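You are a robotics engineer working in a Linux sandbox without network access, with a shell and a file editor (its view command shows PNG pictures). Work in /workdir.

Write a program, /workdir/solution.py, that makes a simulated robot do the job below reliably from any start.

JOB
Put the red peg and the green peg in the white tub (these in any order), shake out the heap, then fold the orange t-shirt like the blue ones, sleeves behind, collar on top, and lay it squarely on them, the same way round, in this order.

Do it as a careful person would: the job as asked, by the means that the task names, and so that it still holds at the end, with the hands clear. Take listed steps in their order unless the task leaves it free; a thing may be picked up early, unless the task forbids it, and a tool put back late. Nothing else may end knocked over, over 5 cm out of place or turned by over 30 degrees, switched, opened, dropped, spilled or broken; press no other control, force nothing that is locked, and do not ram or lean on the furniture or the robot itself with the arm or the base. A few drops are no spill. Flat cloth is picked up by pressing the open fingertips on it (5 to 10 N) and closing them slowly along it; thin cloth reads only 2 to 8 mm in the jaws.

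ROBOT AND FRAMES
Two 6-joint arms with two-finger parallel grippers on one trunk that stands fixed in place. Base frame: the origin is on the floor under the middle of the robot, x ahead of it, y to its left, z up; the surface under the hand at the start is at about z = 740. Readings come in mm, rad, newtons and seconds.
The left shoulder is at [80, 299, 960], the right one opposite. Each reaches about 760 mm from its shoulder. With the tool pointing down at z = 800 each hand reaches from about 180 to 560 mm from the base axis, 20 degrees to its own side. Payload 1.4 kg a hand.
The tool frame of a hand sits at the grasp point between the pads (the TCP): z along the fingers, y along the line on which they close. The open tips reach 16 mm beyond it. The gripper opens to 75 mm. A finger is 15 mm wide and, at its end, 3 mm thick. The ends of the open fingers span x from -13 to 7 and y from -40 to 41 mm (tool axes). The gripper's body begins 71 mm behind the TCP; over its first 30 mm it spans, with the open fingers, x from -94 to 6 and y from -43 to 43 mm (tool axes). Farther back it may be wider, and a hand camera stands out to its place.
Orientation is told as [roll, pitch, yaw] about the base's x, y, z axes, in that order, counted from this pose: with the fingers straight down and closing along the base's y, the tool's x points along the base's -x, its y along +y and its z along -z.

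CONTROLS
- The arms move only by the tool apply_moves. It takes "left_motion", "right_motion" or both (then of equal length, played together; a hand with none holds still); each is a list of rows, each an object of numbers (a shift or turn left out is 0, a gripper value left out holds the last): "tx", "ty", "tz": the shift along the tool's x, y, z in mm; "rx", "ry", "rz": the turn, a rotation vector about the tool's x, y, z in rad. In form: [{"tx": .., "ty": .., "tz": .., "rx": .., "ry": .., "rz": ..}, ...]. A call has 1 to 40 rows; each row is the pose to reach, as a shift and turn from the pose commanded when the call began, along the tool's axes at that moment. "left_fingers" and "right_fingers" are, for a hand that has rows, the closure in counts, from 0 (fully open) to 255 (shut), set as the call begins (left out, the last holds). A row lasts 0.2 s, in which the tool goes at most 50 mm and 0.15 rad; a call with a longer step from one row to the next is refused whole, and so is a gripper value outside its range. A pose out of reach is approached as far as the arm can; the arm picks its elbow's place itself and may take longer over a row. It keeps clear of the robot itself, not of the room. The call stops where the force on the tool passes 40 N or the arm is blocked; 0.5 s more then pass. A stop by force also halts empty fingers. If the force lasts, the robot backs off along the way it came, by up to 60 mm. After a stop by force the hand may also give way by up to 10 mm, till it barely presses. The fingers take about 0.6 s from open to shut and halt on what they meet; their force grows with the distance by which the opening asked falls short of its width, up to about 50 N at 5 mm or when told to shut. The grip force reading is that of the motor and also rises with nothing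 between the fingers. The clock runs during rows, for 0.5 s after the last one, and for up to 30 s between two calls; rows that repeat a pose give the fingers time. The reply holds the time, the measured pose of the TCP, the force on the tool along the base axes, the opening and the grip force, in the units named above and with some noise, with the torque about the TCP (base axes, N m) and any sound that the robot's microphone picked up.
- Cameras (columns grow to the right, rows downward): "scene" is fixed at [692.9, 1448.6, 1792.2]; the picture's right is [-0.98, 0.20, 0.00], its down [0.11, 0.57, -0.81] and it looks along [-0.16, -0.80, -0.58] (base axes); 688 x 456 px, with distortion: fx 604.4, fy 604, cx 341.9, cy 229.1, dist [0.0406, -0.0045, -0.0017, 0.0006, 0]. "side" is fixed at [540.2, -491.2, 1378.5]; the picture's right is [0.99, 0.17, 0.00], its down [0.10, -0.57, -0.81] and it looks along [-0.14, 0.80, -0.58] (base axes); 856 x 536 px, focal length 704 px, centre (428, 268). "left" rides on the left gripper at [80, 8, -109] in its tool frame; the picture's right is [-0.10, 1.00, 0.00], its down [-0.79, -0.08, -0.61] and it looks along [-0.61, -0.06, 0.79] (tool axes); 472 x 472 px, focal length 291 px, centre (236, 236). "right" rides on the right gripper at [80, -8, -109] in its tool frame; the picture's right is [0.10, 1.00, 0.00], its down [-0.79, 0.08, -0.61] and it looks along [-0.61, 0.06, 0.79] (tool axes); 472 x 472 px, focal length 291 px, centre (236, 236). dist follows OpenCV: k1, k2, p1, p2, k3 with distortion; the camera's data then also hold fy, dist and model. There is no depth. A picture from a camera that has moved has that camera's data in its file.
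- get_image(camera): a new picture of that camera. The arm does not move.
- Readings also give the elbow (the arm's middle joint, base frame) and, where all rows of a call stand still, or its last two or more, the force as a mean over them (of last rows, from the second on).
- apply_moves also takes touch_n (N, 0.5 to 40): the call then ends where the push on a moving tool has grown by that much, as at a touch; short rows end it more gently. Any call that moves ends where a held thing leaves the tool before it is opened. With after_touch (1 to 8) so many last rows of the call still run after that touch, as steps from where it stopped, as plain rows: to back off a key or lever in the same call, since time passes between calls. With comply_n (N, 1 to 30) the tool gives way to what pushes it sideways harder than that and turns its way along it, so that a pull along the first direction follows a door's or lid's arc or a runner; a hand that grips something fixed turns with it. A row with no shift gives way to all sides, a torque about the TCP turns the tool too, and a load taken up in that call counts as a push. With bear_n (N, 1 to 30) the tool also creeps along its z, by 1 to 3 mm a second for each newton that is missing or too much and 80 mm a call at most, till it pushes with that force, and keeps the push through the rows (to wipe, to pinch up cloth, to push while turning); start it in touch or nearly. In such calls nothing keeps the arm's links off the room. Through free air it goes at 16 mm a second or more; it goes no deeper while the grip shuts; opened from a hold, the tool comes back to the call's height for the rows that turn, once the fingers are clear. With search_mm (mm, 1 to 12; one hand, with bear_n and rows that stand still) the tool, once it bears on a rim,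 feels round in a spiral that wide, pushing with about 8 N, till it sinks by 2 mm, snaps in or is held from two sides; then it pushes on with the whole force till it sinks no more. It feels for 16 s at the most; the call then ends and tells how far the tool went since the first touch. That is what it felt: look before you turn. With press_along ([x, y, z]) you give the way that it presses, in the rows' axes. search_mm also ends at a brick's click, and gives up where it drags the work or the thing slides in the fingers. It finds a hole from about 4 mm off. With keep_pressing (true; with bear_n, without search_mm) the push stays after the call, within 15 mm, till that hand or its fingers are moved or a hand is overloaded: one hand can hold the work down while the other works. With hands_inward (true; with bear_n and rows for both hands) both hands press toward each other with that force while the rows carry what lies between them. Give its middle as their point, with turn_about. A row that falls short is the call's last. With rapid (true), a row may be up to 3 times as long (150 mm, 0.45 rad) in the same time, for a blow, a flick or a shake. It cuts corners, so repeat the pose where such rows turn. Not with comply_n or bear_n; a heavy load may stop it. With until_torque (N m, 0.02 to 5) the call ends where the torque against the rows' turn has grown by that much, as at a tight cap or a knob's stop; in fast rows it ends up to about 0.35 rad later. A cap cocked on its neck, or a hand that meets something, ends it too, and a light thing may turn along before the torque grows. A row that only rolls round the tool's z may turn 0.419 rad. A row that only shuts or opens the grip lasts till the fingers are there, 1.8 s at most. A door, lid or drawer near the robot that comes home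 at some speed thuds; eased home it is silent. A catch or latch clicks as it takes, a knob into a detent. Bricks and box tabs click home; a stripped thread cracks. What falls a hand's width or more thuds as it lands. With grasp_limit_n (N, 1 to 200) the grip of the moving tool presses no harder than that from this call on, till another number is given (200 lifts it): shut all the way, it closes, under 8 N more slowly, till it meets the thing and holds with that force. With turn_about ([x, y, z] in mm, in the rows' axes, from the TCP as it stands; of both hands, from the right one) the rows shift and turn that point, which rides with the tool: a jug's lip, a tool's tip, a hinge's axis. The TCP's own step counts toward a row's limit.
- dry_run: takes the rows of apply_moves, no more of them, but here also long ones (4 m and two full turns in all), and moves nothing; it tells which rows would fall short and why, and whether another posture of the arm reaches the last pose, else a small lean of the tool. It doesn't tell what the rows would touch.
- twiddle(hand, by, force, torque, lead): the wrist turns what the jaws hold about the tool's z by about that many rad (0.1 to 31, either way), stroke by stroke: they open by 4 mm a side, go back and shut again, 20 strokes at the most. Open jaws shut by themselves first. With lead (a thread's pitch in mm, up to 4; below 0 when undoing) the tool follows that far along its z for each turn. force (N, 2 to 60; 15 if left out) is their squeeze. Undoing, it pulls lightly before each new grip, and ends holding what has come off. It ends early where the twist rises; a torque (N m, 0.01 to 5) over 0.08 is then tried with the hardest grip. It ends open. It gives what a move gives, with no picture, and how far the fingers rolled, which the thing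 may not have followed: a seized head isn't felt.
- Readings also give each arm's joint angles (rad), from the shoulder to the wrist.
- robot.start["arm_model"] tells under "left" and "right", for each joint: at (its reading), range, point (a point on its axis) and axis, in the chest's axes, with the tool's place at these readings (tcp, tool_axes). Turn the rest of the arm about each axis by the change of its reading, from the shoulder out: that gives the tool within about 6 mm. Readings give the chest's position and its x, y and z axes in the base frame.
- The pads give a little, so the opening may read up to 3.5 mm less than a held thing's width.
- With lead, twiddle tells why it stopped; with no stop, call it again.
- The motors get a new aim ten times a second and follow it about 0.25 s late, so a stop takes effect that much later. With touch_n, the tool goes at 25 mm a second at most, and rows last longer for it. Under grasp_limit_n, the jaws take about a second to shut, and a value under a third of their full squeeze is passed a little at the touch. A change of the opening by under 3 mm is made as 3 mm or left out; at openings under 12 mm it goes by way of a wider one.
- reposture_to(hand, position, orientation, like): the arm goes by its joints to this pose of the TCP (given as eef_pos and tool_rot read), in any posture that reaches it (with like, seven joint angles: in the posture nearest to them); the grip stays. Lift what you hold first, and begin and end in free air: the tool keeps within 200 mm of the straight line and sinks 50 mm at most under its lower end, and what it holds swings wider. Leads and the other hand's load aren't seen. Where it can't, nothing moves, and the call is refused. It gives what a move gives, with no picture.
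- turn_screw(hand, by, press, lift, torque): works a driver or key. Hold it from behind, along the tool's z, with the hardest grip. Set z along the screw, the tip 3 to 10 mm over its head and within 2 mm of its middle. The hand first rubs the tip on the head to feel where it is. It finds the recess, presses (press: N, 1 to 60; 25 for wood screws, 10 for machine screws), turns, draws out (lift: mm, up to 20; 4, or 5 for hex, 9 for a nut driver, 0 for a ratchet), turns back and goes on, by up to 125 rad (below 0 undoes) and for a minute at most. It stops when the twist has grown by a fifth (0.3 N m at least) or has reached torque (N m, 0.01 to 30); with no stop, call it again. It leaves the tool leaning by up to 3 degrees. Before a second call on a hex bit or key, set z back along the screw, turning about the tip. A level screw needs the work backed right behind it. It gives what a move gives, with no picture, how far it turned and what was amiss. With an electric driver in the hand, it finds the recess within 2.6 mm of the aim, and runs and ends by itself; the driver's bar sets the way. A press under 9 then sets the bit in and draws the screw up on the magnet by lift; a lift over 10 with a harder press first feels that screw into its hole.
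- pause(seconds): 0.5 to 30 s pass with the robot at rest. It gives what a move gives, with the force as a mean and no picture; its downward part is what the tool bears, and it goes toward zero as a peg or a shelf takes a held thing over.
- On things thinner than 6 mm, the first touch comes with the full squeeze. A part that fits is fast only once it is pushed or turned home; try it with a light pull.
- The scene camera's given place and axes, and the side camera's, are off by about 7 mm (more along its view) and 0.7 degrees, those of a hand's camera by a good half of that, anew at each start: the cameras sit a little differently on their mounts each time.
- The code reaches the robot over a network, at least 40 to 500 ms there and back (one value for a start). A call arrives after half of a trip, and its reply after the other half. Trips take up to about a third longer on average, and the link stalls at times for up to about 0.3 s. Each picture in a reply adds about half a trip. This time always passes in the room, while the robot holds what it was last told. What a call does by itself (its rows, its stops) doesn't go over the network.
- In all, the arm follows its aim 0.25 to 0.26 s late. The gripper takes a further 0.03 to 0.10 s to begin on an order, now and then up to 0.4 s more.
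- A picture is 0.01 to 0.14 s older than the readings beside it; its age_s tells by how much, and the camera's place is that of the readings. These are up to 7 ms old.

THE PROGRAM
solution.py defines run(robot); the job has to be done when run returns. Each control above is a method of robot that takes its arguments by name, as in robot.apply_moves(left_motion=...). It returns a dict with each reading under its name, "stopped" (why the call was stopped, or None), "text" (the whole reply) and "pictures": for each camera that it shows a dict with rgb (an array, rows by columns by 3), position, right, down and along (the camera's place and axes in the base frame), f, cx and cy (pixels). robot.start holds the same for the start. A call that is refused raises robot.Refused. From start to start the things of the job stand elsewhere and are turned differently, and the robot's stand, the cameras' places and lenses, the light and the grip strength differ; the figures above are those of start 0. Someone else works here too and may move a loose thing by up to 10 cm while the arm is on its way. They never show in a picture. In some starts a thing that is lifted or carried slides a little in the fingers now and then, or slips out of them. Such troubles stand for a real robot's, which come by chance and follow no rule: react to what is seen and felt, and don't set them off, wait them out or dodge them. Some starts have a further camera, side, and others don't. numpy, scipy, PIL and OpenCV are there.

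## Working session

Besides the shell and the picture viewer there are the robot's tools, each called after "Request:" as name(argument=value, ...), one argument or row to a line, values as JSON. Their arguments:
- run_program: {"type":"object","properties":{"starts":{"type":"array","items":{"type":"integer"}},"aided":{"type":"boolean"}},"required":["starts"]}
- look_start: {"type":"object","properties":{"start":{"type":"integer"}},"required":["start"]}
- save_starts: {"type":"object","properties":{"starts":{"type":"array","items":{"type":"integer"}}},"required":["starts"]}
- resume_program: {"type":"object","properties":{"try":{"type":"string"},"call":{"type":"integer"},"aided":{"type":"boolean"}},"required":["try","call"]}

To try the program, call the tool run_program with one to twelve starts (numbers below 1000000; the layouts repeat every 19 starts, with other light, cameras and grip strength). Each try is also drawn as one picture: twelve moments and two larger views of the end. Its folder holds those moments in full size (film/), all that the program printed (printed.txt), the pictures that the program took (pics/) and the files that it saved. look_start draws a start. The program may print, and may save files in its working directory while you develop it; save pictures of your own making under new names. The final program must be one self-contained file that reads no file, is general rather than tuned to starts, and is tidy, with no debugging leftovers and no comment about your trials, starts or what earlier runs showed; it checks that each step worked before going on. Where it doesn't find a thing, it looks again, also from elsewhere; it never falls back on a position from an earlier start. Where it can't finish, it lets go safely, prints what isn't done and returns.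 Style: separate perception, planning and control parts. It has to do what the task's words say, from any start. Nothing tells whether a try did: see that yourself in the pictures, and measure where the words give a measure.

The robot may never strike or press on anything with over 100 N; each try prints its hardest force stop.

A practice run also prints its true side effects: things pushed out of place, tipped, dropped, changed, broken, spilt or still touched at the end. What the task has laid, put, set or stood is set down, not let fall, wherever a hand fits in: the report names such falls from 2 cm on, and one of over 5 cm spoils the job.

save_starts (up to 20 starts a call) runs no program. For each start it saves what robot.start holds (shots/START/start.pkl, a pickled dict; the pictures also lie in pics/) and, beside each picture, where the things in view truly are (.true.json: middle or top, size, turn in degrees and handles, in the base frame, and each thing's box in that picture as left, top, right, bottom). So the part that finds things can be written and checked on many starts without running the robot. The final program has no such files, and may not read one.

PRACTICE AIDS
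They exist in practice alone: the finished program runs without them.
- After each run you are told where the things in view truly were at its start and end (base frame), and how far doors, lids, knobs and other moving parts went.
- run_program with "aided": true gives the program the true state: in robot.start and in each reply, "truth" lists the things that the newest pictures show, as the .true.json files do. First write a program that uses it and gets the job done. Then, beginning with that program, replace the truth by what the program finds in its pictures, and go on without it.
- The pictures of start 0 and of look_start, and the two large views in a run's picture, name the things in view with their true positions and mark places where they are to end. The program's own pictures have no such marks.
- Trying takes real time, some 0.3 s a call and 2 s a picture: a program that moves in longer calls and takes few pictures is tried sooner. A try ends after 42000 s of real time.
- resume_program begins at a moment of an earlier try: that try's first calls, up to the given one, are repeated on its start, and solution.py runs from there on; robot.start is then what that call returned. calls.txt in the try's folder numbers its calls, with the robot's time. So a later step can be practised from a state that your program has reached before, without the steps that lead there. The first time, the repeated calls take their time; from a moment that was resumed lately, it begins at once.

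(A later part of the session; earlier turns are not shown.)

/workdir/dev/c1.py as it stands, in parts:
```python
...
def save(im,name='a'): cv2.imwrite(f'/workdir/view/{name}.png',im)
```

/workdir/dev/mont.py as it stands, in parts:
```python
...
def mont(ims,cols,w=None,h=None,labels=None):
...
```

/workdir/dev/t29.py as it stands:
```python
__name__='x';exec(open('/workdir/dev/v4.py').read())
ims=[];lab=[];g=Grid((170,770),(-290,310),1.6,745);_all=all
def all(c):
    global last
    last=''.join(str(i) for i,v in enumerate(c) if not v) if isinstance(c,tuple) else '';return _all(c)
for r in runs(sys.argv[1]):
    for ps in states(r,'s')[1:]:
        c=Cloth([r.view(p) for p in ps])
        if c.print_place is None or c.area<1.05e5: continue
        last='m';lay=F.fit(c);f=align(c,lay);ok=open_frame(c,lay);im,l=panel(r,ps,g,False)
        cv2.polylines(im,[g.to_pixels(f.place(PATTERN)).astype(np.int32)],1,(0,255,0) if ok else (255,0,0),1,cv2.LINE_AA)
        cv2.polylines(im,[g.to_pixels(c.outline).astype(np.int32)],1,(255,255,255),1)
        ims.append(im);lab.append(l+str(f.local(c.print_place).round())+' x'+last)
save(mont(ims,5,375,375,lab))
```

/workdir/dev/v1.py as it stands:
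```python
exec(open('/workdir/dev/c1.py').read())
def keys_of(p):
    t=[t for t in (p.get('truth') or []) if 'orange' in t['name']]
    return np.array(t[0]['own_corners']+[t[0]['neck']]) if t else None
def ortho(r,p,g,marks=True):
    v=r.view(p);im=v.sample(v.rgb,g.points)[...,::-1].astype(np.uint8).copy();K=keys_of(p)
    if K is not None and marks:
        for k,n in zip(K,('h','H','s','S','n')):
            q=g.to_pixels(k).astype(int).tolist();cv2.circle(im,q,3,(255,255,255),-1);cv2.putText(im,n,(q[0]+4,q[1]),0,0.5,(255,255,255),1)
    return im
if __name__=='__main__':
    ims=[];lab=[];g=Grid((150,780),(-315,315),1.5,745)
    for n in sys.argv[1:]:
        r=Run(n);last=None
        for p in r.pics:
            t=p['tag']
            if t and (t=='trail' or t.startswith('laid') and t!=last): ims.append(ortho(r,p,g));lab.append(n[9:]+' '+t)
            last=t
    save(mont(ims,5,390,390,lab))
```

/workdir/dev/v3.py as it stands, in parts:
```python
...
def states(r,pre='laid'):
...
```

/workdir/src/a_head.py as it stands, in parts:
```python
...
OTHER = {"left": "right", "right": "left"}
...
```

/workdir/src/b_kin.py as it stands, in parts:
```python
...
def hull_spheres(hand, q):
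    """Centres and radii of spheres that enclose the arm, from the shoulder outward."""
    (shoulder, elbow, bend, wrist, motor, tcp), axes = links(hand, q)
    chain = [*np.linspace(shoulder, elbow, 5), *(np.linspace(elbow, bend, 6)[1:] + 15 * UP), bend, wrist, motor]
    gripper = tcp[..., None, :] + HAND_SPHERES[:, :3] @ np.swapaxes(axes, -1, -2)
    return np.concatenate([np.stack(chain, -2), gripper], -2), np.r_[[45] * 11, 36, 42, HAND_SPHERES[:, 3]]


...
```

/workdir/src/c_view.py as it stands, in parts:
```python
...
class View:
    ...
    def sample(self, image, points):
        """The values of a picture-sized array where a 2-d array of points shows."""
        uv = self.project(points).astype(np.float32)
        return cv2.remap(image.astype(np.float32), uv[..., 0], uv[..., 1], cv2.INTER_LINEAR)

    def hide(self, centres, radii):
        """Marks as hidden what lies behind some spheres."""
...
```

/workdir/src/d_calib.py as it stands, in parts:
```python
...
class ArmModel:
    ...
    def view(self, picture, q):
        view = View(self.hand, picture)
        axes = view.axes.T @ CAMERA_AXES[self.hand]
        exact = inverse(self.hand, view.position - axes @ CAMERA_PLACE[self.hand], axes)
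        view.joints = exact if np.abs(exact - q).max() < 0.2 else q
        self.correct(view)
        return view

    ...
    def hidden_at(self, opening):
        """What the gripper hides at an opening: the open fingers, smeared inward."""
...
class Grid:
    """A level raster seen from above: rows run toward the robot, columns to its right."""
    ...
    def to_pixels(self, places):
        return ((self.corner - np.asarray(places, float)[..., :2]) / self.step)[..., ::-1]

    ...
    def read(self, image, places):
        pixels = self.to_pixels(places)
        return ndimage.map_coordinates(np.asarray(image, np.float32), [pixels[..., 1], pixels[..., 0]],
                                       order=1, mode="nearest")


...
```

```bash
cd /workdir && cat dev/fake.py dev/t31.py dev/t37.py dev/v5.py; for r in runs/009_*; do echo == $r; cut -c1-170 $r/notes.txt | tail -n +2 | grep -v pinched | tr '\n' '|' | cut -c1-900; echo; done
```

```text
# kinematic fake robot with a crude shirt: flat pattern that is folded by reflection / re-laid
import sys,os,pickle,time
os.makedirs('/tmp/f_start%s'%sys.argv[1],exist_ok=True);os.chdir('/tmp/f_start%s'%sys.argv[1])
exec(open('/workdir/dev/c1.py').read())
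ref=Run('005_start0');N=int(sys.argv[1]);rng=np.random.default_rng(N)
exec(compile(open('/workdir/solution.py').read(),'/workdir/solution.py','exec'))
class Fake:
    class Refused(Exception): pass
    def __init__(s):
        s.start=pickle.load(open(f'/workdir/shots/0/start.pkl','rb')); s.r=dict(s.start); s.q={h:np.delete(s.r[h+'_joint angles'],2) for h in HANDS}; s.t=0
        s.g=Grid((100,920),(-700,520),2,745); s.uv=PATTERN_GRID.to_table(pixels_of(PATTERN_MASK)); s.P=(s.uv-PATTERN_MIDDLE)*0.4@flat_turn(rng.uniform(0,6.3)).T+(580,rng.uniform(-50,50)); s.sun=False; s.lays=0
        s.pile=Frame(vec(rng.uniform(455,505),rng.uniform(-430,-330)),np.radians(rng.uniform(-25,30)+90)); s.truth=None; s.held={}; s.top=0; s.gap=99
    def tip(s,h): return ArmModel(h).pose(s.q[h])[0]
    def let_go(s):
        now={h:s.tip(h)[:2] for h in s.held}
        if len(now)==2 and s.top>400:
            s.lays+=1; y=np.mean([p[1] for p in now.values()])
            if s.lays==1:
                s.P=Frame(vec(200,y),-np.pi/2).place(s.uv); s.P[:,0]=295+np.abs(s.P[:,0]-295); s.sun=N%2==0
            else:
                left=now['left'][0]<now['right'][0]; a=np.radians(175 if left else 5)+rng.normal()*0.04; s.sun=s.lays>2 or N%3==0
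                s.P=(s.uv-PATTERN_MIDDLE)@flat_turn(a).T+(445+rng.normal()*6,y+(60 if left else -60))
        elif len(now)==2:
            m=np.mean(list(now.values()),0); left=s.P[s.uv[:,1]<50,1].mean()>m[1]; s.P=np.clip(s.uv-(0,222),(-85,-999),(85,999))*(-1 if left else 1)+m+(65,0)
        elif now: s.P=s.pile.place(np.mgrid[-90:90:2,-110:110:2].reshape(2,-1).T)
        s.held={}; s.top=0
    def apply_moves(s,**kw):
        if any(kw.get(h+'_fingers',255)<255 for h in s.held): s.let_go()
        QQ={h:s.q[h][None] for h in HANDS}
        for h in HANDS:
            if h+'_motion' not in kw: continue
            if kw.get(h+'_fingers')==255: s.held[h]=s.tip(h)[:2]
            p,R=forward(h,s.q[h]); n=len(kw[h+'_motion']); Q=[s.q[h]]
            for row in kw[h+'_motion']:
                v=list(row.values()); q=inverse(h,p+R@v[:3],R@turn(v[3:])); assert joint_room(q)>-1e-6,q; Q.append(q)
            assert row_load(h,np.array(Q))<=(3.05 if kw.get('rapid') else 1.02),row_load(h,np.array(Q))
            if room_gap(h,np.array(Q)).min()<0: print('ROOM',round(s.t),room_gap(h,np.array(Q)).min())
            s.q[h]=q; s.r[h+'_joint angles']=np.insert(q,2,0); QQ[h]=np.array(Q)
            if h in s.held: s.top=max(s.top,s.tip(h)[2]-740)
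            if h+'_fingers' in kw: s.r[h+'_width']=max(4,75-75*kw[h+'_fingers']/255)
        if arm_gap(QQ['left'],QQ['right']).min()<0: print('ARMS',round(s.t),arm_gap(QQ['left'],QQ['right']).min())
        s.t+=n*.2+.8; s.r['clock']=s.t
        if len(sys.argv)>2: print('move',n,[k for k in kw if 'motion' not in k],[s.tip(h).round().astype(int).tolist() for h in HANDS])
        s.r['stopped']=None; return dict(s.r,pictures={})
    def reposture_to(s,**kw): return dict(s.r,pictures={})
    def get_image(s,camera):
        s.t+=.4;p=dict(s.start['pictures'][camera])
        if camera in HANDS:
            pos,ax=ArmModel(camera).camera_pose(s.q[camera]); p.update(position=pos,right=ax[0],down=ax[1],along=ax[2])
        v=View(camera,p);H,W=v.rgb.shape[:2];px=np.dstack(np.meshgrid(np.arange(W),np.arange(H)));im=np.zeros((H,W,3),np.uint8)+np.uint8((160,135,108))
        def paint(m,z,c):
            uv=s.g.to_pixels(v.on_level(px,z)).astype(np.float32); im[cv2.remap(m.astype(np.uint8),uv[...,0],uv[...,1],cv2.INTER_NEAREST)>0]=c
        def dots(P):
            m=np.zeros(s.g.shape,bool);k=s.g.to_pixels(P).round().astype(int);m[k[:,1],k[:,0]]=1;return shrink(grow(m,2),2)
        paint(s.g.fill(s.pile.place([(-88,106),(88,106),(88,-92),(54,-106),(0,-94),(-54,-106),(-88,-92)])),776,(70,120,190))
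        on=s.P[:,1].mean()<-280
        paint(dots(s.P),792 if on else 745,(200,100,62))
        if s.sun and not on: paint(dots(s.P[np.linalg.norm(s.uv-PRINT_PLACE,axis=1)<25]),745,(230,210,70))
        if on: paint(dots(s.P[np.linalg.norm(s.P-s.pile.place((0,65)),axis=1)<25]),792,(230,210,70))
        p['rgb']=im; return dict(stopped=None,text='',pictures={camera:p},truth=s.truth)
def cal(self):
    for h in HANDS: self.rig.models[h].hidden=ref.models[h].hidden
    self.first_views+=self.overview()
def stow(s,c): s.tub=vec(520,400); return True
Lookout.calibrate=cal; PegWork.stow=stow
t=time.time();run(Fake());print(open('notes.txt').read()[-int(os.environ.get('L',2500)):],round(time.time()-t))
exec(open('/workdir/dev/c1.py').read())
TUNE=dict(inset=20,length=200,mid=6,end=95,drag=35,tilt=0.75)
def mk(x,y,a,w,l):
    p=Box.__new__(Box); Frame.__init__(p,vec(x,y),np.radians(a+90)); p.middle=p.origin; p.size=vec(w,l); p.collar_heading=np.radians(a); return p
P={}
for f in sorted(glob.glob('/workdir/runs/*/notes.txt')):
    l=[l for l in open(f) if '] Box' in l]
    if l: v=list(map(float,re.findall(r'-?[\d.]+',l[0].split('Box')[1])[:5]));P[int(f.split('start')[1].split('/')[0])%19]=(v[0]+7,v[1],v[4])
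P=list(P.values());print(len(P))
def where(g,pile):
    for k in range(1,9):
        if not plan(models,{h:OVERVIEW for h in HANDS},{h:g[h][:k] for h in HANDS},False,((pile.middle,155),))[0]:
            return k-1,[[len(postures(models[h],g[h][k-1],f,((pile.middle,155),))[0]) for f in (0,np.pi)] for h in HANDS]
def ang(h,q,jaw):
    ax=models[h].pose(q)[1];s=np.sign(ax[:2,1]@toward(jaw));ax=ax*(s,s,1)
    return '%3.0f/%3.0f/%3.0f'%(np.degrees(wrap(heading_of(ax[:,1])-jaw)),np.degrees(np.arctan2(-ax[2,0],-ax[2,2])),np.degrees(np.arcsin(ax[2,1])))
models={h:ArmModel(h) for h in HANDS}
if __name__=='__main__':
  for x,y,a in sorted(P,key=lambda p:p[2]):
    pile=mk(x-2,y,a,174,212);o=[]
    for slant in (0,0.2,0.4):
        for off in range(0,130,10):
            g=carry_goals(mk(480,0,float(sys.argv[1]),174,430),Frame(pile.middle+off*unit(BASE['left'][:2]-pile.middle),pile.angle),slant)
            if not all(any(len(postures(models['left'],k,f,((pile.middle,155),))[0]) for f in (0,np.pi)) for k in g['left']): continue
            st,cost=plan(models,{h:OVERVIEW for h in HANDS},g,False,((pile.middle,155),))
            if st: break
        o.append(off)
    print('%d %d %3d'%(x,y,a),o,*([] if not st else [h[0]+' '+' '.join(ang(h,st[h][i],g[h][i].jaw) for i in (0,3,6)) for h in HANDS]))
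__name__='x';exec(open('/workdir/dev/t31.py').read())
class C:
    def extent(s,f,u): return 22,425
for s in (1,-1):
  for hd in (30,40,50,60):
    for x in (450,480):
        a=np.radians(90*s+90);f=Frame(vec(440,0)-flat_turn(a)@PATTERN_MIDDLE,a)
        g=tuck_goals(C(),f,170,Frame(vec(x,0),np.radians(s*hd+90)))
        assert g['left'][0].point[1]>0
        st,c=plan(models,{h:OVERVIEW for h in HANDS},g)
        print(s*hd,x,'%.2f'%c,*(where(g,mk(480,-380,0,1,1)) if not st else [h[0]+' '+' '.join(ang(h,st[h][i],g[h][i].jaw) for i in (0,2,3,6)) for h in HANDS]))
import sys
__name__='x';exec(open('/workdir/dev/v4.py').read())
ims=[];lab=[]
def crop(r,p,pt,R):
    v=r.view(p);u,w=np.clip(v.project(pt).astype(int),R,np.array(v.rgb.shape[1::-1])-R);return v.rgb[max(w-R,0):w+R,max(u-R,0):u+R,::-1]
for n in sys.argv[2:]:
    r=Run(sys.argv[1]+'_start'+n);S=states(r,'s')
    for k,ps in enumerate(S[-2:]):
        c=Cloth([r.view(p) for p in ps]);m=(c.outline.max(0)+c.outline.min(0))/2;R=max(150,np.ptp(c.outline,axis=0).max()/2+15)
        a,b=panel(r,ps,Grid((m[0]-R,m[0]+R),(m[1]-R,m[1]+R),R/165,747),False);ims.append(a);lab.append(b)
        x=[p for p in r.pics if p['tag']=='x'+ps[0]['tag'][1:] and p['cam']=='scene']
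        for j in range(k+1):
            if j<len(x): s=x[j]['state'];ims.append(crop(r,x[j],vec(*s['right_eef_pos'])-(0,0 if k else -200,110),60 if k else 110))
            else: ims.append(ims[-1]*0)
            lab.append('')
    e=[p for p in r.pics if p['tag']=='end']
    if e:
        m=Cloth([r.view(e[-1])],z=795).middle;ims.append(ortho(r,e[-1],Grid((m[0]-170,m[0]+170),(m[1]-170,m[1]+170),1,790),False));lab.append('end')
    else: ims.append(ims[-1]*0);lab.append('')
save(mont(ims,6,320,320,lab))
== runs/009_start24
[37 48s 2m] red in|[52 68s 2m] green in|[54 72s 2m] Box([ 479. -389.] [172. 210.] 30 over 3 fill 0.97)|[54 72s 2m] lane -6 [514. 434.]|[57 76s 2m] S1 Cloth(296 sun) (0.22, 830.0)|[57 76s 2m] shake_out Cloth(296 sun)|[63 96s 7m] lay {l,r}|[68 109s 11m] S2 Cloth(690 sun) (0.48, 791.0)|[68 109s 11m] lay_again Cloth(690 sun) Lay([527.  56.] 76 m0.15)|[70 117s 12m] lay {l,r}|[75 131s 16m] S3 Cloth(634 sun) (0.43, 803.0)|[75 131s 16m] lay_again Cloth(634 sun) Lay([ 161. -119.] -59 m0.47)|[77 139s 18m] lay {l,r}|[82 153s 22m] S4 Cloth(1055) (0.74, 779.0)|[82 153s 22m] lay_again Cloth(1055) Lay([191.   2.] -96 m0.11)|[84 161s 23m] lay {l,r}|[89 176s 27m] S5 Cloth(932 sun) (0.65, 779.0)|[89 176s 27m] lay_again Cloth(932 sun) Lay([376. 173.] -178 m0.24)|[91 184s 28m] lay {l,r}|[94 202s 32m] Traceback (most recent call last):|  File "solution.py", line 1726, in run|    cloth,frame=w.open_out(); w.t

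== runs/009_start25
[38 46s 1m] red in|[53 62s 2m] green in|[55 66s 2m] Box([ 455. -373.] [173. 214.] 9 over 2 fill 0.96)|[55 66s 2m] lane -16 [508. 418.]|[58 69s 2m] S1 Cloth(307 sun) (0.22, 830.0)|[58 69s 2m] shake_out Cloth(307 sun)|[64 87s 6m] lay {l,r}|[69 100s 9m] S2 Cloth(803) (0.55, 774.0)|[69 100s 9m] lay_again Cloth(803) Lay([218. 199.] -152 m0.14)|[71 108s 10m] lay {l,r}|[76 122s 15m] S3 Cloth(1306 sun) (0.89, 767.0)|[76 122s 15m] tuck_sides Cloth(1306 sun) Frame([394. 183.] -175)|[84 142s 21m] S4 Cloth(723 sun) (0.48, 769.0)|[84 142s 21m] stack Cloth(723 sun) Box([486.  -4.] [180. 427.] 88 over 6 fill 0.94)|[95 165s 27m] END Box([ 470. -363.] [189. 208.] 4 over 7 fill 0.82)|

== runs/009_start26
[38 51s 2m] red in|[53 70s 2m] green in|[55 75s 2m] Box([ 484. -358.] [177. 213.] -14 over 4 fill 0.96)|[55 75s 2m] lane 10 [510. 444.]|[58 78s 2m] S1 Cloth(295 sun) (0.2, 838.0)|[58 78s 2m] shake_out Cloth(295 sun)|[64 98s 8m] lay {l,r}|[69 111s 12m] S2 Cloth(709 sun) (0.52, 772.0)|[69 111s 12m] lay_again Cloth(709 sun) Lay([451. -14.] 54 m0.23)|[71 119s 13m] lay {l,r}|[76 132s 17m] S3 Cloth(1334 sun) (0.92, 772.0)|[76 132s 17m] tuck_sides Cloth(1334 sun) Frame([ 434. -154.] 1)|[84 154s 22m] S4 Cloth(698 sun) (0.47, 765.0)|[84 154s 22m] stack Cloth(698 sun) Box([491.   5.] [172. 434.] -89 over 12 fill 0.94)|[95 176s 28m] END Box([ 488. -365.] [167. 207.] -19 over 4 fill 0.90)|

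== runs/009_start27
[38 53s 2m] red in|[53 72s 2m] green in|[55 77s 2m] Box([ 470. -374.] [172. 211.] 9 over 2 fill 0.96)|[55 77s 2m] lane -16 [500. 422.]|[58 80s 2m] S1 Cloth(306 sun) (0.22, 830.0)|[58 80s 2m] shake_out Cloth(306 sun)|[64 101s 8m] lay {l,r}|[69 114s 14m] S2 Cloth(975) (0.66, 775.0)|[69 114s 14m] lay_again Cloth(975) Lay([157. -76.] -90 m0.11)|[71 126s 16m] lay {l,r}|[76 140s 20m] S3 Cloth(1310 sun) (0.87, 779.0)|[76 140s 20m] lay_again Cloth(1310 sun) Lay([375. 189.] -172 m0.11)|[78 149s 21m] lay {l,r}|[83 163s 24m] S4 Cloth(1299) (0.86, 777.0)|[83 163s 24m] lay_again Cloth(1299) Lay([396. 191.] -176 m0.09)|[85 172s 25m] lay {l,r}|[90 186s 28m] S5 Cloth(1366 sun) (0.92, 771.0)|[90 186s 28m] lay_again Cloth(1366 sun) Lay([396. 193.] -176 m0.14)|[92 195s 29m] lay {l,r}|[95 208s 32m] Traceback (most recent call last):|  File "solution.py", line 1726, in run|    cloth,frame=w.open_out(); w.tuc

== runs/009_start28
[38 52s 2m] red in|[53 72s 2m] green in|[55 76s 2m] Box([ 468. -357.] [173. 213.] 6 over 2 fill 0.96)|[55 76s 2m] lane -4 [544. 416.]|[58 80s 2m] S1 Cloth(267 sun) (0.2, 838.0)|[58 80s 2m] shake_out Cloth(267 sun)|[64 101s 7m] lay {l,r}|[69 112s 12m] S2 Cloth(756) (0.65, 767.0)|[69 112s 12m] lay_again Cloth(756) Lay([502. 143.] 126 m0.31)|[71 120s 13m] lay {l,r}|[76 132s 18m] S3 Cloth(899 sun) (0.74, 770.0)|[76 132s 18m] lay_again Cloth(899 sun) Lay([181.  -6.] -94 m0.26)|[78 140s 19m] lay {l,r}|[83 153s 23m] S4 Cloth(708) (0.59, 780.0)|[83 153s 23m] shake_out Cloth(708)|[89 174s 28m] lay {l,r}|[94 188s 31m] S5 Cloth(864) (0.69, 770.0)|[94 188s 31m] lay_again Cloth(864) Lay([547. 120.] 124 m0.28)|[96 197s 32m] lay {l,r}|[99 211s 34m] Traceback (most recent call last):|  File "solution.py", line 1726, in run|    cloth,frame=w.open_out(); w.tuck_sides(cloth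,frame); cloth=w.survey(); w.stac

== runs/009_start29
[38 57s 2m] red in|[53 79s 2m] green in|[55 84s 2m] Box([ 457. -377.] [175. 214.] -4 over 2 fill 0.96)|[55 84s 2m] lane -26 [500. 424.]|[58 88s 2m] S1 Cloth(271 sun) (0.2, 838.0)|[58 88s 2m] shake_out Cloth(271 sun)|[64 109s 9m] lay {l,r}|[69 122s 14m] S2 Cloth(568) (0.45, 786.0)|[69 122s 14m] lay_again Cloth(568) Lay([119. -61.] -63 m0.35)|[71 131s 16m] lay {l,r}|[76 142s 20m] S3 Cloth(756 sun) (0.56, 778.0)|[76 142s 20m] lay_again Cloth(756 sun) Lay([517. 116.] 122 m0.20)|[77 148s 20m] right hand out of reach, approached as far as the arm can: row 13 (row 13: the arm would meet the other arm; short by 25.0 mm and 0.07 rad)|[78 150s 20m] left hand out of reach, approached as far as the arm can: row 5 (row 5: the arm would meet the other arm; short by 45.0 mm and 0.07 rad)|[78 150s 20m] TROUBLE pinch a move fell short 0.0 0.0|[78 150s 20m] put_down|[79 151s 20m] left hand out of reach, a

== runs/009_start30
[37 48s 2m] red in|[53 67s 2m] green in|[55 71s 2m] Box([ 483. -435.] [174. 212.] 16 over 2 fill 0.96)|[55 71s 2m] lane -40 [522. 352.]|[58 75s 2m] S1 Cloth(289 sun) (0.22, 830.0)|[58 75s 2m] shake_out Cloth(289 sun)|[64 95s 8m] lay {l,r}|[69 108s 13m] S2 Cloth(938) (0.66, 775.0)|[69 108s 13m] lay_again Cloth(938) Lay([147. -95.] -90 m0.11)|[71 118s 14m] lay {l,r}|[76 132s 18m] S3 Cloth(1315 sun) (0.92, 775.0)|[76 132s 18m] tuck_sides Cloth(1315 sun) Frame([418. 151.] -178)|[84 153s 23m] S4 Cloth(677 sun) (0.48, 768.0)|[84 153s 23m] stack Cloth(677 sun) Box([471. -36.] [171. 427.] 93 over 8 fill 0.93)|[95 177s 28m] END Box([ 496. -451.] [177. 222.] 13 over 4 fill 0.93)|

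== runs/009_start31
[40 61s 2m] red in|[55 84s 2m] green in|[57 89s 2m] Box([ 470. -399.] [173. 211.] -7 over 3 fill 0.96)|[57 89s 2m] lane -40 [538. 420.]|[60 93s 2m] S1 Cloth(323 sun) (0.22, 830.0)|[60 93s 2m] shake_out Cloth(323 sun)|[66 113s 7m] lay {l,r}|[71 126s 9m] S2 Cloth(835) (0.57, 769.0)|[71 126s 9m] lay_again Cloth(835) Lay([233. 161.] -154 m0.13)|[73 135s 11m] lay {l,r}|[78 149s 15m] S3 Cloth(1379 sun) (0.92, 774.0)|[78 149s 15m] tuck_sides Cloth(1379 sun) Frame([432. 169.] 179)|[86 173s 20m] S4 Cloth(722 sun) (0.47, 779.0)|[86 173s 20m] stack Cloth(722 sun) Box([494. -34.] [174. 434.] 88 over 12 fill 0.96)|[97 202s 27m] END Box([ 503. -393.] [197. 246.] -13 over 6 fill 0.74)|

== runs/009_start32
[37 45s 2m] red in|[53 62s 2m] green in|[55 66s 2m] Box([ 470. -405.] [172. 211.] 18 over 2 fill 0.96)|[55 66s 2m] lane -35 [512. 448.]|[58 70s 2m] S1 Cloth(273 sun) (0.2, 838.0)|[58 70s 2m] shake_out Cloth(273 sun)|[64 87s 8m] lay {l,r}|[69 98s 13m] S2 Cloth(514) (0.38, 788.0)|[69 98s 13m] lay_again Cloth(514) Lay([462. -32.] 63 m0.43)|[71 106s 14m] TROUBLE pinch the cloth is not between the fingers 2.6 0.0|[71 106s 14m] put_down|[74 111s 15m] S3 Cloth(548) (0.4, 787.0)|[74 111s 15m] lay_again Cloth(548) Lay([468. -29.] 63 m0.34)|[76 119s 16m] TROUBLE pinch the cloth is not between the fingers 2.6 0.0|[76 119s 16m] put_down|[79 124s 16m] S4 Cloth(556) (0.4, 787.0)|[79 124s 16m] shake_out Cloth(556)|[85 143s 23m] lay {l,r}|[90 156s 25m] S5 Cloth(899 sun) (0.63, 771.0)|[90 156s 25m] lay_again Cloth(899 sun) Lay([ 505. -133.] 58 m0.17)|[92 165s 27m] lay {l,r}|[93 169s 28m] TROUBLE lay the 

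== runs/009_start33
[38 59s 2m] red in|[52 81s 2m] green in|[54 86s 2m] Box([ 462. -343.] [175. 213.] -1 over 2 fill 0.96)|[54 86s 2m] lane 2 [512. 470.]|[57 90s 2m] S1 Cloth(292 sun) (0.2, 838.0)|[57 90s 2m] shake_out Cloth(292 sun)|[63 112s 9m] lay {l,r}|[68 124s 15m] S2 Cloth(701 sun) (0.51, 779.0)|[68 124s 15m] lay_again Cloth(701 sun) Lay([488.  -8.] 68 m0.18)|[70 135s 16m] lay {l,r}|[75 149s 20m] S3 Cloth(1026 sun) (0.73, 777.0)|[75 149s 20m] lay_again Cloth(1026 sun) Lay([ 335. -183.] -13 m0.19)|[77 158s 22m] lay {l,r}|[82 174s 28m] S4 Cloth(596 sun) (0.47, 806.0)|[82 174s 28m] lay_again Cloth(596 sun) Lay([ 283. -314.] -4 m0.46)|[84 183s 29m] lay {l,r}|[89 196s 32m] S5 Cloth(908) (0.64, 779.0)|[89 196s 32m] lay_again Cloth(908) Lay([ 503. -156.] 36 m0.23)|[91 205s 33m] lay {l,r}|[94 217s 35m] Traceback (most recent call last):|  File "solution.py", line 1726, in run|    cloth,frame=w.open_out(); w.t

== runs/009_start34
[37 45s 2m] red in|[51 63s 2m] green in|[53 67s 2m] Box([ 447. -323.] [178. 212.] -17 over 4 fill 0.95)|[53 67s 2m] lane 49 [488. 472.]|[56 70s 2m] S1 Cloth(286) (0.2, 833.0)|[56 70s 2m] shake_out Cloth(286)|[62 89s 7m] lay {l,r}|[67 103s 11m] S2 Cloth(947) (0.62, 785.0)|[67 103s 11m] lay_again Cloth(947) Lay([494. 211.] 134 m0.09)|[69 111s 13m] lay {l,r}|[74 122s 17m] S3 Cloth(1257 sun) (0.83, 779.0)|[74 122s 17m] lay_again Cloth(1257 sun) Lay([407. 256.] 178 m0.14)|[76 131s 18m] TROUBLE pinch the cloth is not between the fingers 3.0 1.6|[76 131s 18m] put_down|[79 136s 19m] S4 Cloth(1261 sun) (0.84, 779.0)|[79 136s 19m] lay_again Cloth(1261 sun) Lay([386. 259.] -178 m0.14)|[81 144s 20m] lay {l,r}|[86 158s 23m] S5 Cloth(1297) (0.85, 776.0)|[86 158s 23m] lay_again Cloth(1297) Lay([402. 268.] -176 m0.08)|[88 167s 24m] lay {l,r}|[91 180s 27m] Traceback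 (most recent call last):|  File "solut

== runs/009_start35
[37 64s 2m] red in|[51 88s 2m] green in|[53 93s 3m] Box([ 451. -368.] [174. 212.] -6 over 3 fill 0.96)|[53 93s 3m] lane -15 [504. 440.]|[56 97s 3m] S1 Cloth(301 sun) (0.22, 830.0)|[56 97s 3m] shake_out Cloth(301 sun)|[62 120s 9m] lay {l,r}|[63 124s 12m] STOP stopped in row 11 (left hand): the held thing left the tool; the commanded pose is now the measured one|[63 124s 12m] TROUBLE lay stopped in row 11 (left hand): the held thing left the tool; the commanded pose is now the measured one 0.0 3.8|[63 124s 12m] put_down|[70 138s 17m] S2 Cloth(320) (0.23, 809.0)|[70 138s 17m] shake_out Cloth(320)|[76 160s 24m] lay {l,r}|[81 173s 28m] S3 Cloth(967) (0.67, 766.0)|[81 173s 28m] lay_again Cloth(967) Lay([142.   3.] -100 m0.11)|[83 183s 30m] lay {l,r}|[88 201s 34m] S4 Cloth(1228 sun) (0.84, 774.0)|[88 201s 34m] tuck_sides Cloth(1228 sun) Frame([427. 131.] 173)|[96 226s 37m] S5 Cloth(729 sun) (0.
```

```bash
cd /workdir && cat dev/v3.py | head -30; cat > dev/t40.py <<'E'
__name__='x';exec(open('/workdir/dev/v4.py').read())
g=Grid((150,800),(-600,500),2.4,745);ims=[];lab=[]
for n in (25,27,34):
  r=Run('009_start%d'%n);ps=states(r,'s')[2]
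  for op in (75,44):
    im=np.zeros(g.shape+(3,),np.uint8)
    for i,p in enumerate(ps[:2]):
        v=r.view(p);v.hidden=r.models[p['cam']].hidden_at(op);o=OTHER[p['cam']]
        v.hide(*hull_spheres(o,np.delete(p['state'][o+'_joint angles'],2)+r.models[o].offsets))
        im[...,i+1]=200*v.sample(~v.hidden,g.points)
    for x in (200,300,400,500,600,700): cv2.line(im,g.to_pixels((x,-600)).astype(int).tolist(),g.to_pixels((x,500)).astype(int).tolist(),(255,0,0),1)
    for y in range(-400,500,200): cv2.line(im,g.to_pixels((100,y)).astype(int).tolist(),g.to_pixels((900,y)).astype(int).tolist(),(255,0,0),1)
    ims.append(im);lab.append('%d %d'%(n,op))
save(mont(ims,2,460,272,lab))
E
python3 dev/t40.py
```

```text
import sys
_m=__name__;__name__='x';exec(open('/workdir/dev/v1.py').read())
def states(r,pre='laid'):
    out=[];last=None
    for p in r.pics:
        t=p['tag']
        if t and t.startswith(pre) and p['cam'] in HANDS:
            if t!=last: out.append([])
            out[-1].append(p)
        last=t
    return out
def draw(im,g,lay,col=(0,255,0)):
    P=np.vstack([np.linspace(a,b,12) for a,b in zip(PATTERN,np.roll(PATTERN,-1,0))])
    cv2.polylines(im,[g.to_pixels(lay.place(P)).astype(np.int32)],True,col,1,cv2.LINE_AA)
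    for uv,c in ((CUFF,(255,0,0)),(HEM,(255,0,255))):
        for s in (1,-1): cv2.circle(im,g.to_pixels(lay.place(uv*(s,1))).astype(int).tolist(),4,c,-1)
if _m=='__main__':
    t=time.time();F=FoldedShapes();print(time.time()-t);ims=[];lab=[];g=Grid((150,780),(-315,315),1.5,745)
    for n in sys.argv[1:]:
        r=Run(n)
        for ps in states(r):
            c=Cloth([r.view(p) for p in ps]);t=time.time();lay,m=F.fit(c);im=ortho(r,ps[0],g);draw(im,g,lay)
            ims.append(im);lab.append(f'{n[9:]} {ps[0]["tag"]} {m:.2f} {time.time()-t:.2f}s')
    save(mont(ims,5,390,390,lab))
```

View /workdir/view/a.png

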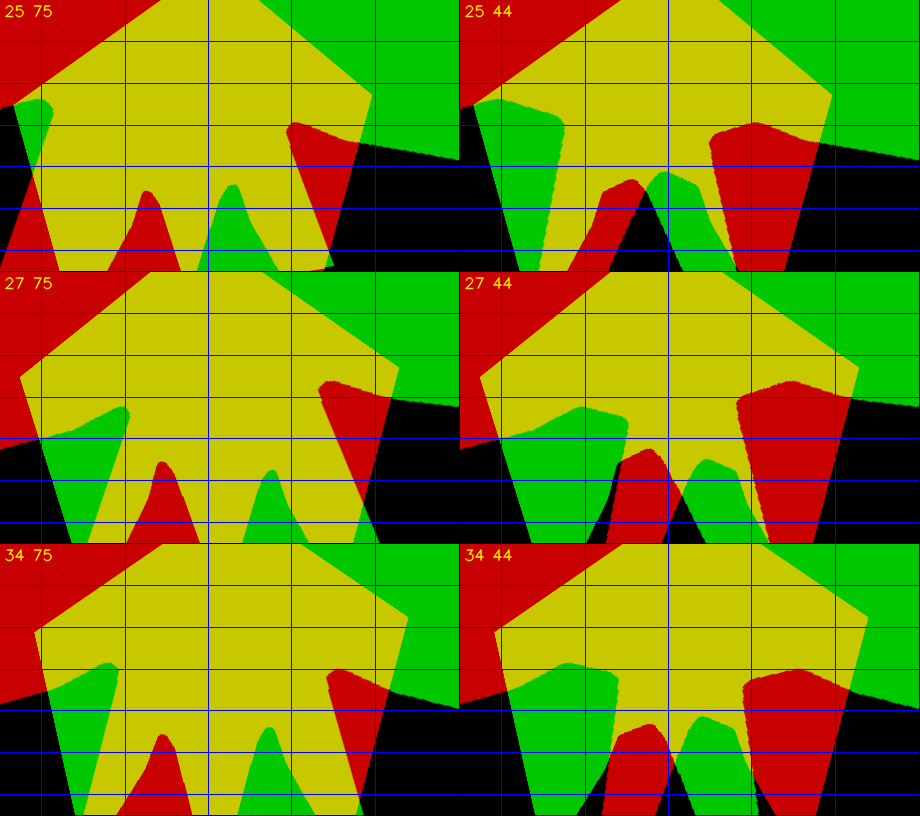

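```bash
cd /workdir && python3 dev/t29.py 009
```

```text
(no output)
```

View /workdir/view/a.png

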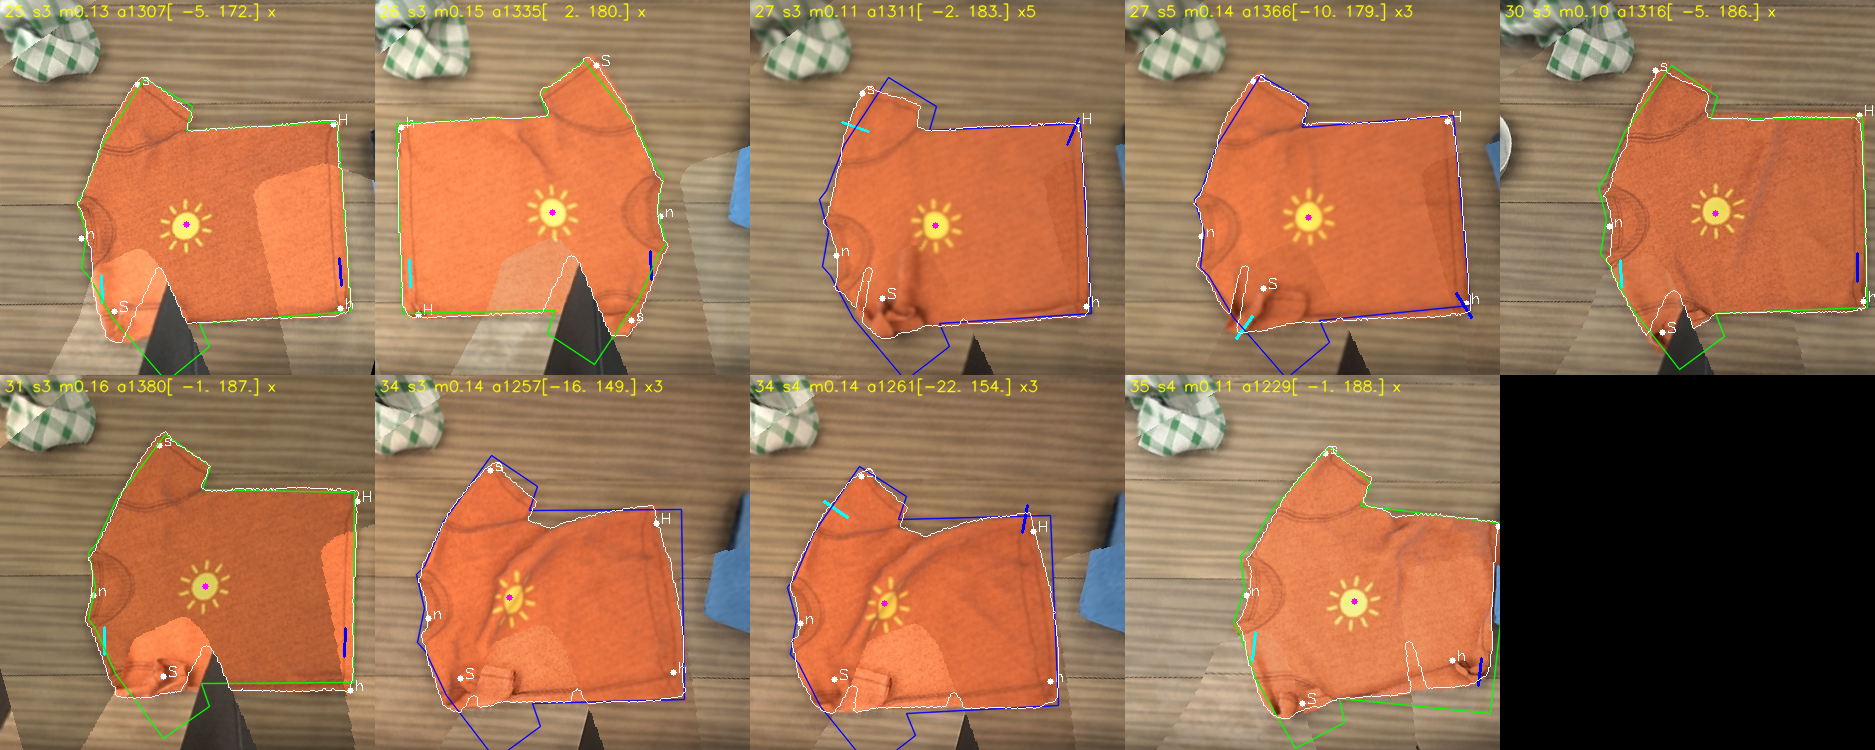

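```bash
cd /workdir && sed -n '14,40p' runs/009_start29/notes.txt | cut -c1-230; cat dev/t38.py; cat dev/v1.py | head -30
```

```text
[71 131s 16m] lay {l,r}
[76 142s 20m] S3 Cloth(756 sun) (0.56, 778.0)
[76 142s 20m] lay_again Cloth(756 sun) Lay([517. 116.] 122 m0.20)
[77 148s 20m] right hand out of reach, approached as far as the arm can: row 13 (row 13: the arm would meet the other arm; short by 25.0 mm and 0.07 rad)
[78 150s 20m] left hand out of reach, approached as far as the arm can: row 5 (row 5: the arm would meet the other arm; short by 45.0 mm and 0.07 rad)
[78 150s 20m] TROUBLE pinch a move fell short 0.0 0.0
[78 150s 20m] put_down
[79 151s 20m] left hand out of reach, approached as far as the arm can: row 3 (row 3: the arm would meet the other arm; short by 5.0 mm and 0.0 rad)
[80 153s 20m] STOP stopped (right hand): the arm was blocked; the commanded pose is now the measured one
[83 155s 20m] S4 Cloth(515 sun) (0.56, 778.0)
[83 155s 20m] lay_again Cloth(515 sun) Lay([ 533. -106.] 59 m0.65)
[84 159s 20m] STOP stopped in row 7 (left hand): the force on the tool passed its limit at 90 N (the readings are from after the stop); the commanded pose is now the measured one
[84 159s 20m] TROUBLE pinch stopped in row 7 (left hand): the force on the tool passed its limit at 90 N (the readings are from after the stop); the commanded pose is now the measured one 44.4 44.2
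[84 159s 20m] put_down
[89 165s 21m] S5 Cloth(735 sun) (0.56, 778.0)
[89 165s 21m] lay_again Cloth(735 sun) Lay([531. 108.] 116 m0.22)
[91 174s 22m]   pinched ('l', [288, -136], 'jaw', 13, 'w', 2.6) ('r', [530, -135], 'jaw', 129, 'w', 2.2)
[91 174s 22m] lay {l,r}
[94 190s 26m] Traceback (most recent call last):
  File "solution.py", line 1726, in run
    cloth,frame=w.open_out(); w.tuck_sides(cloth,frame); cloth=w.survey(); w.stack(cloth,Box(cloth,frame.angle-np.pi/2))
                ~~~~~~~~~~^^
  File "solution.py", line 1559, in open_out
    raise Trouble("the t-shirt did not come to lie flat")
<run_path>.Trouble: the t-shirt did not come to lie flat

exec(open('/workdir/dev/c1.py').read())
def gp(ql,qr):
    (a,ra),(b,_)=hull_spheres('left',ql),hull_spheres('right',qr);d=np.linalg.norm(a[:,None]-b,axis=2)-ra[:,None]-ra
    return round(d.min()),tuple(map(int,np.unravel_index(d.argmin(),d.shape)))
if __name__=='__main__':
  r=Run('009_start29')
  for i in range(76,87):
    name,kw,res,t,cpu=r.calls[i]
    if 'left_joint angles' in res:
        q=[np.delete(res[h+'_joint angles'],2) for h in HANDS]
        print(i,name,[len(kw.get(h+'_motion',[])) for h in HANDS],q[0],q[1],gp(*q),gp(*[q[k]+r.models[h].offsets for k,h in enumerate(HANDS)]),vec(*res['left_eef_pos']).round(),vec(*res['right_eef_pos']).round(),res['left_force'],res['right_force'])
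  low=[]
  for r in runs('009')+runs('008')+runs('007')+runs('012')+runs('015'):
    for name,kw,res,t,cpu in r.calls:
        if name=='apply_moves' and 'left_joint angles' in res:
            g=gp(*[np.delete(res[h+'_joint angles'],2) for h in HANDS])
            if g[0]<25 or 'other arm' in res['text']: low.append((r.name[:3]+r.name[9:],g,'other arm' in res['text']))
  print(low)
exec(open('/workdir/dev/c1.py').read())
def keys_of(p):
    t=[t for t in (p.get('truth') or []) if 'orange' in t['name']]
    return np.array(t[0]['own_corners']+[t[0]['neck']]) if t else None
def ortho(r,p,g,marks=True):
    v=r.view(p);im=v.sample(v.rgb,g.points)[...,::-1].astype(np.uint8).copy();K=keys_of(p)
    if K is not None and marks:
        for k,n in zip(K,('h','H','s','S','n')):
            q=g.to_pixels(k).astype(int).tolist();cv2.circle(im,q,3,(255,255,255),-1);cv2.putText(im,n,(q[0]+4,q[1]),0,0.5,(255,255,255),1)
    return im
if __name__=='__main__':
    ims=[];lab=[];g=Grid((150,780),(-315,315),1.5,745)
    for n in sys.argv[1:]:
        r=Run(n);last=None
        for p in r.pics:
            t=p['tag']
            if t and (t=='trail' or t.startswith('laid') and t!=last): ims.append(ortho(r,p,g));lab.append(n[9:]+' '+t)
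            last=t
    save(mont(ims,5,390,390,lab))
```

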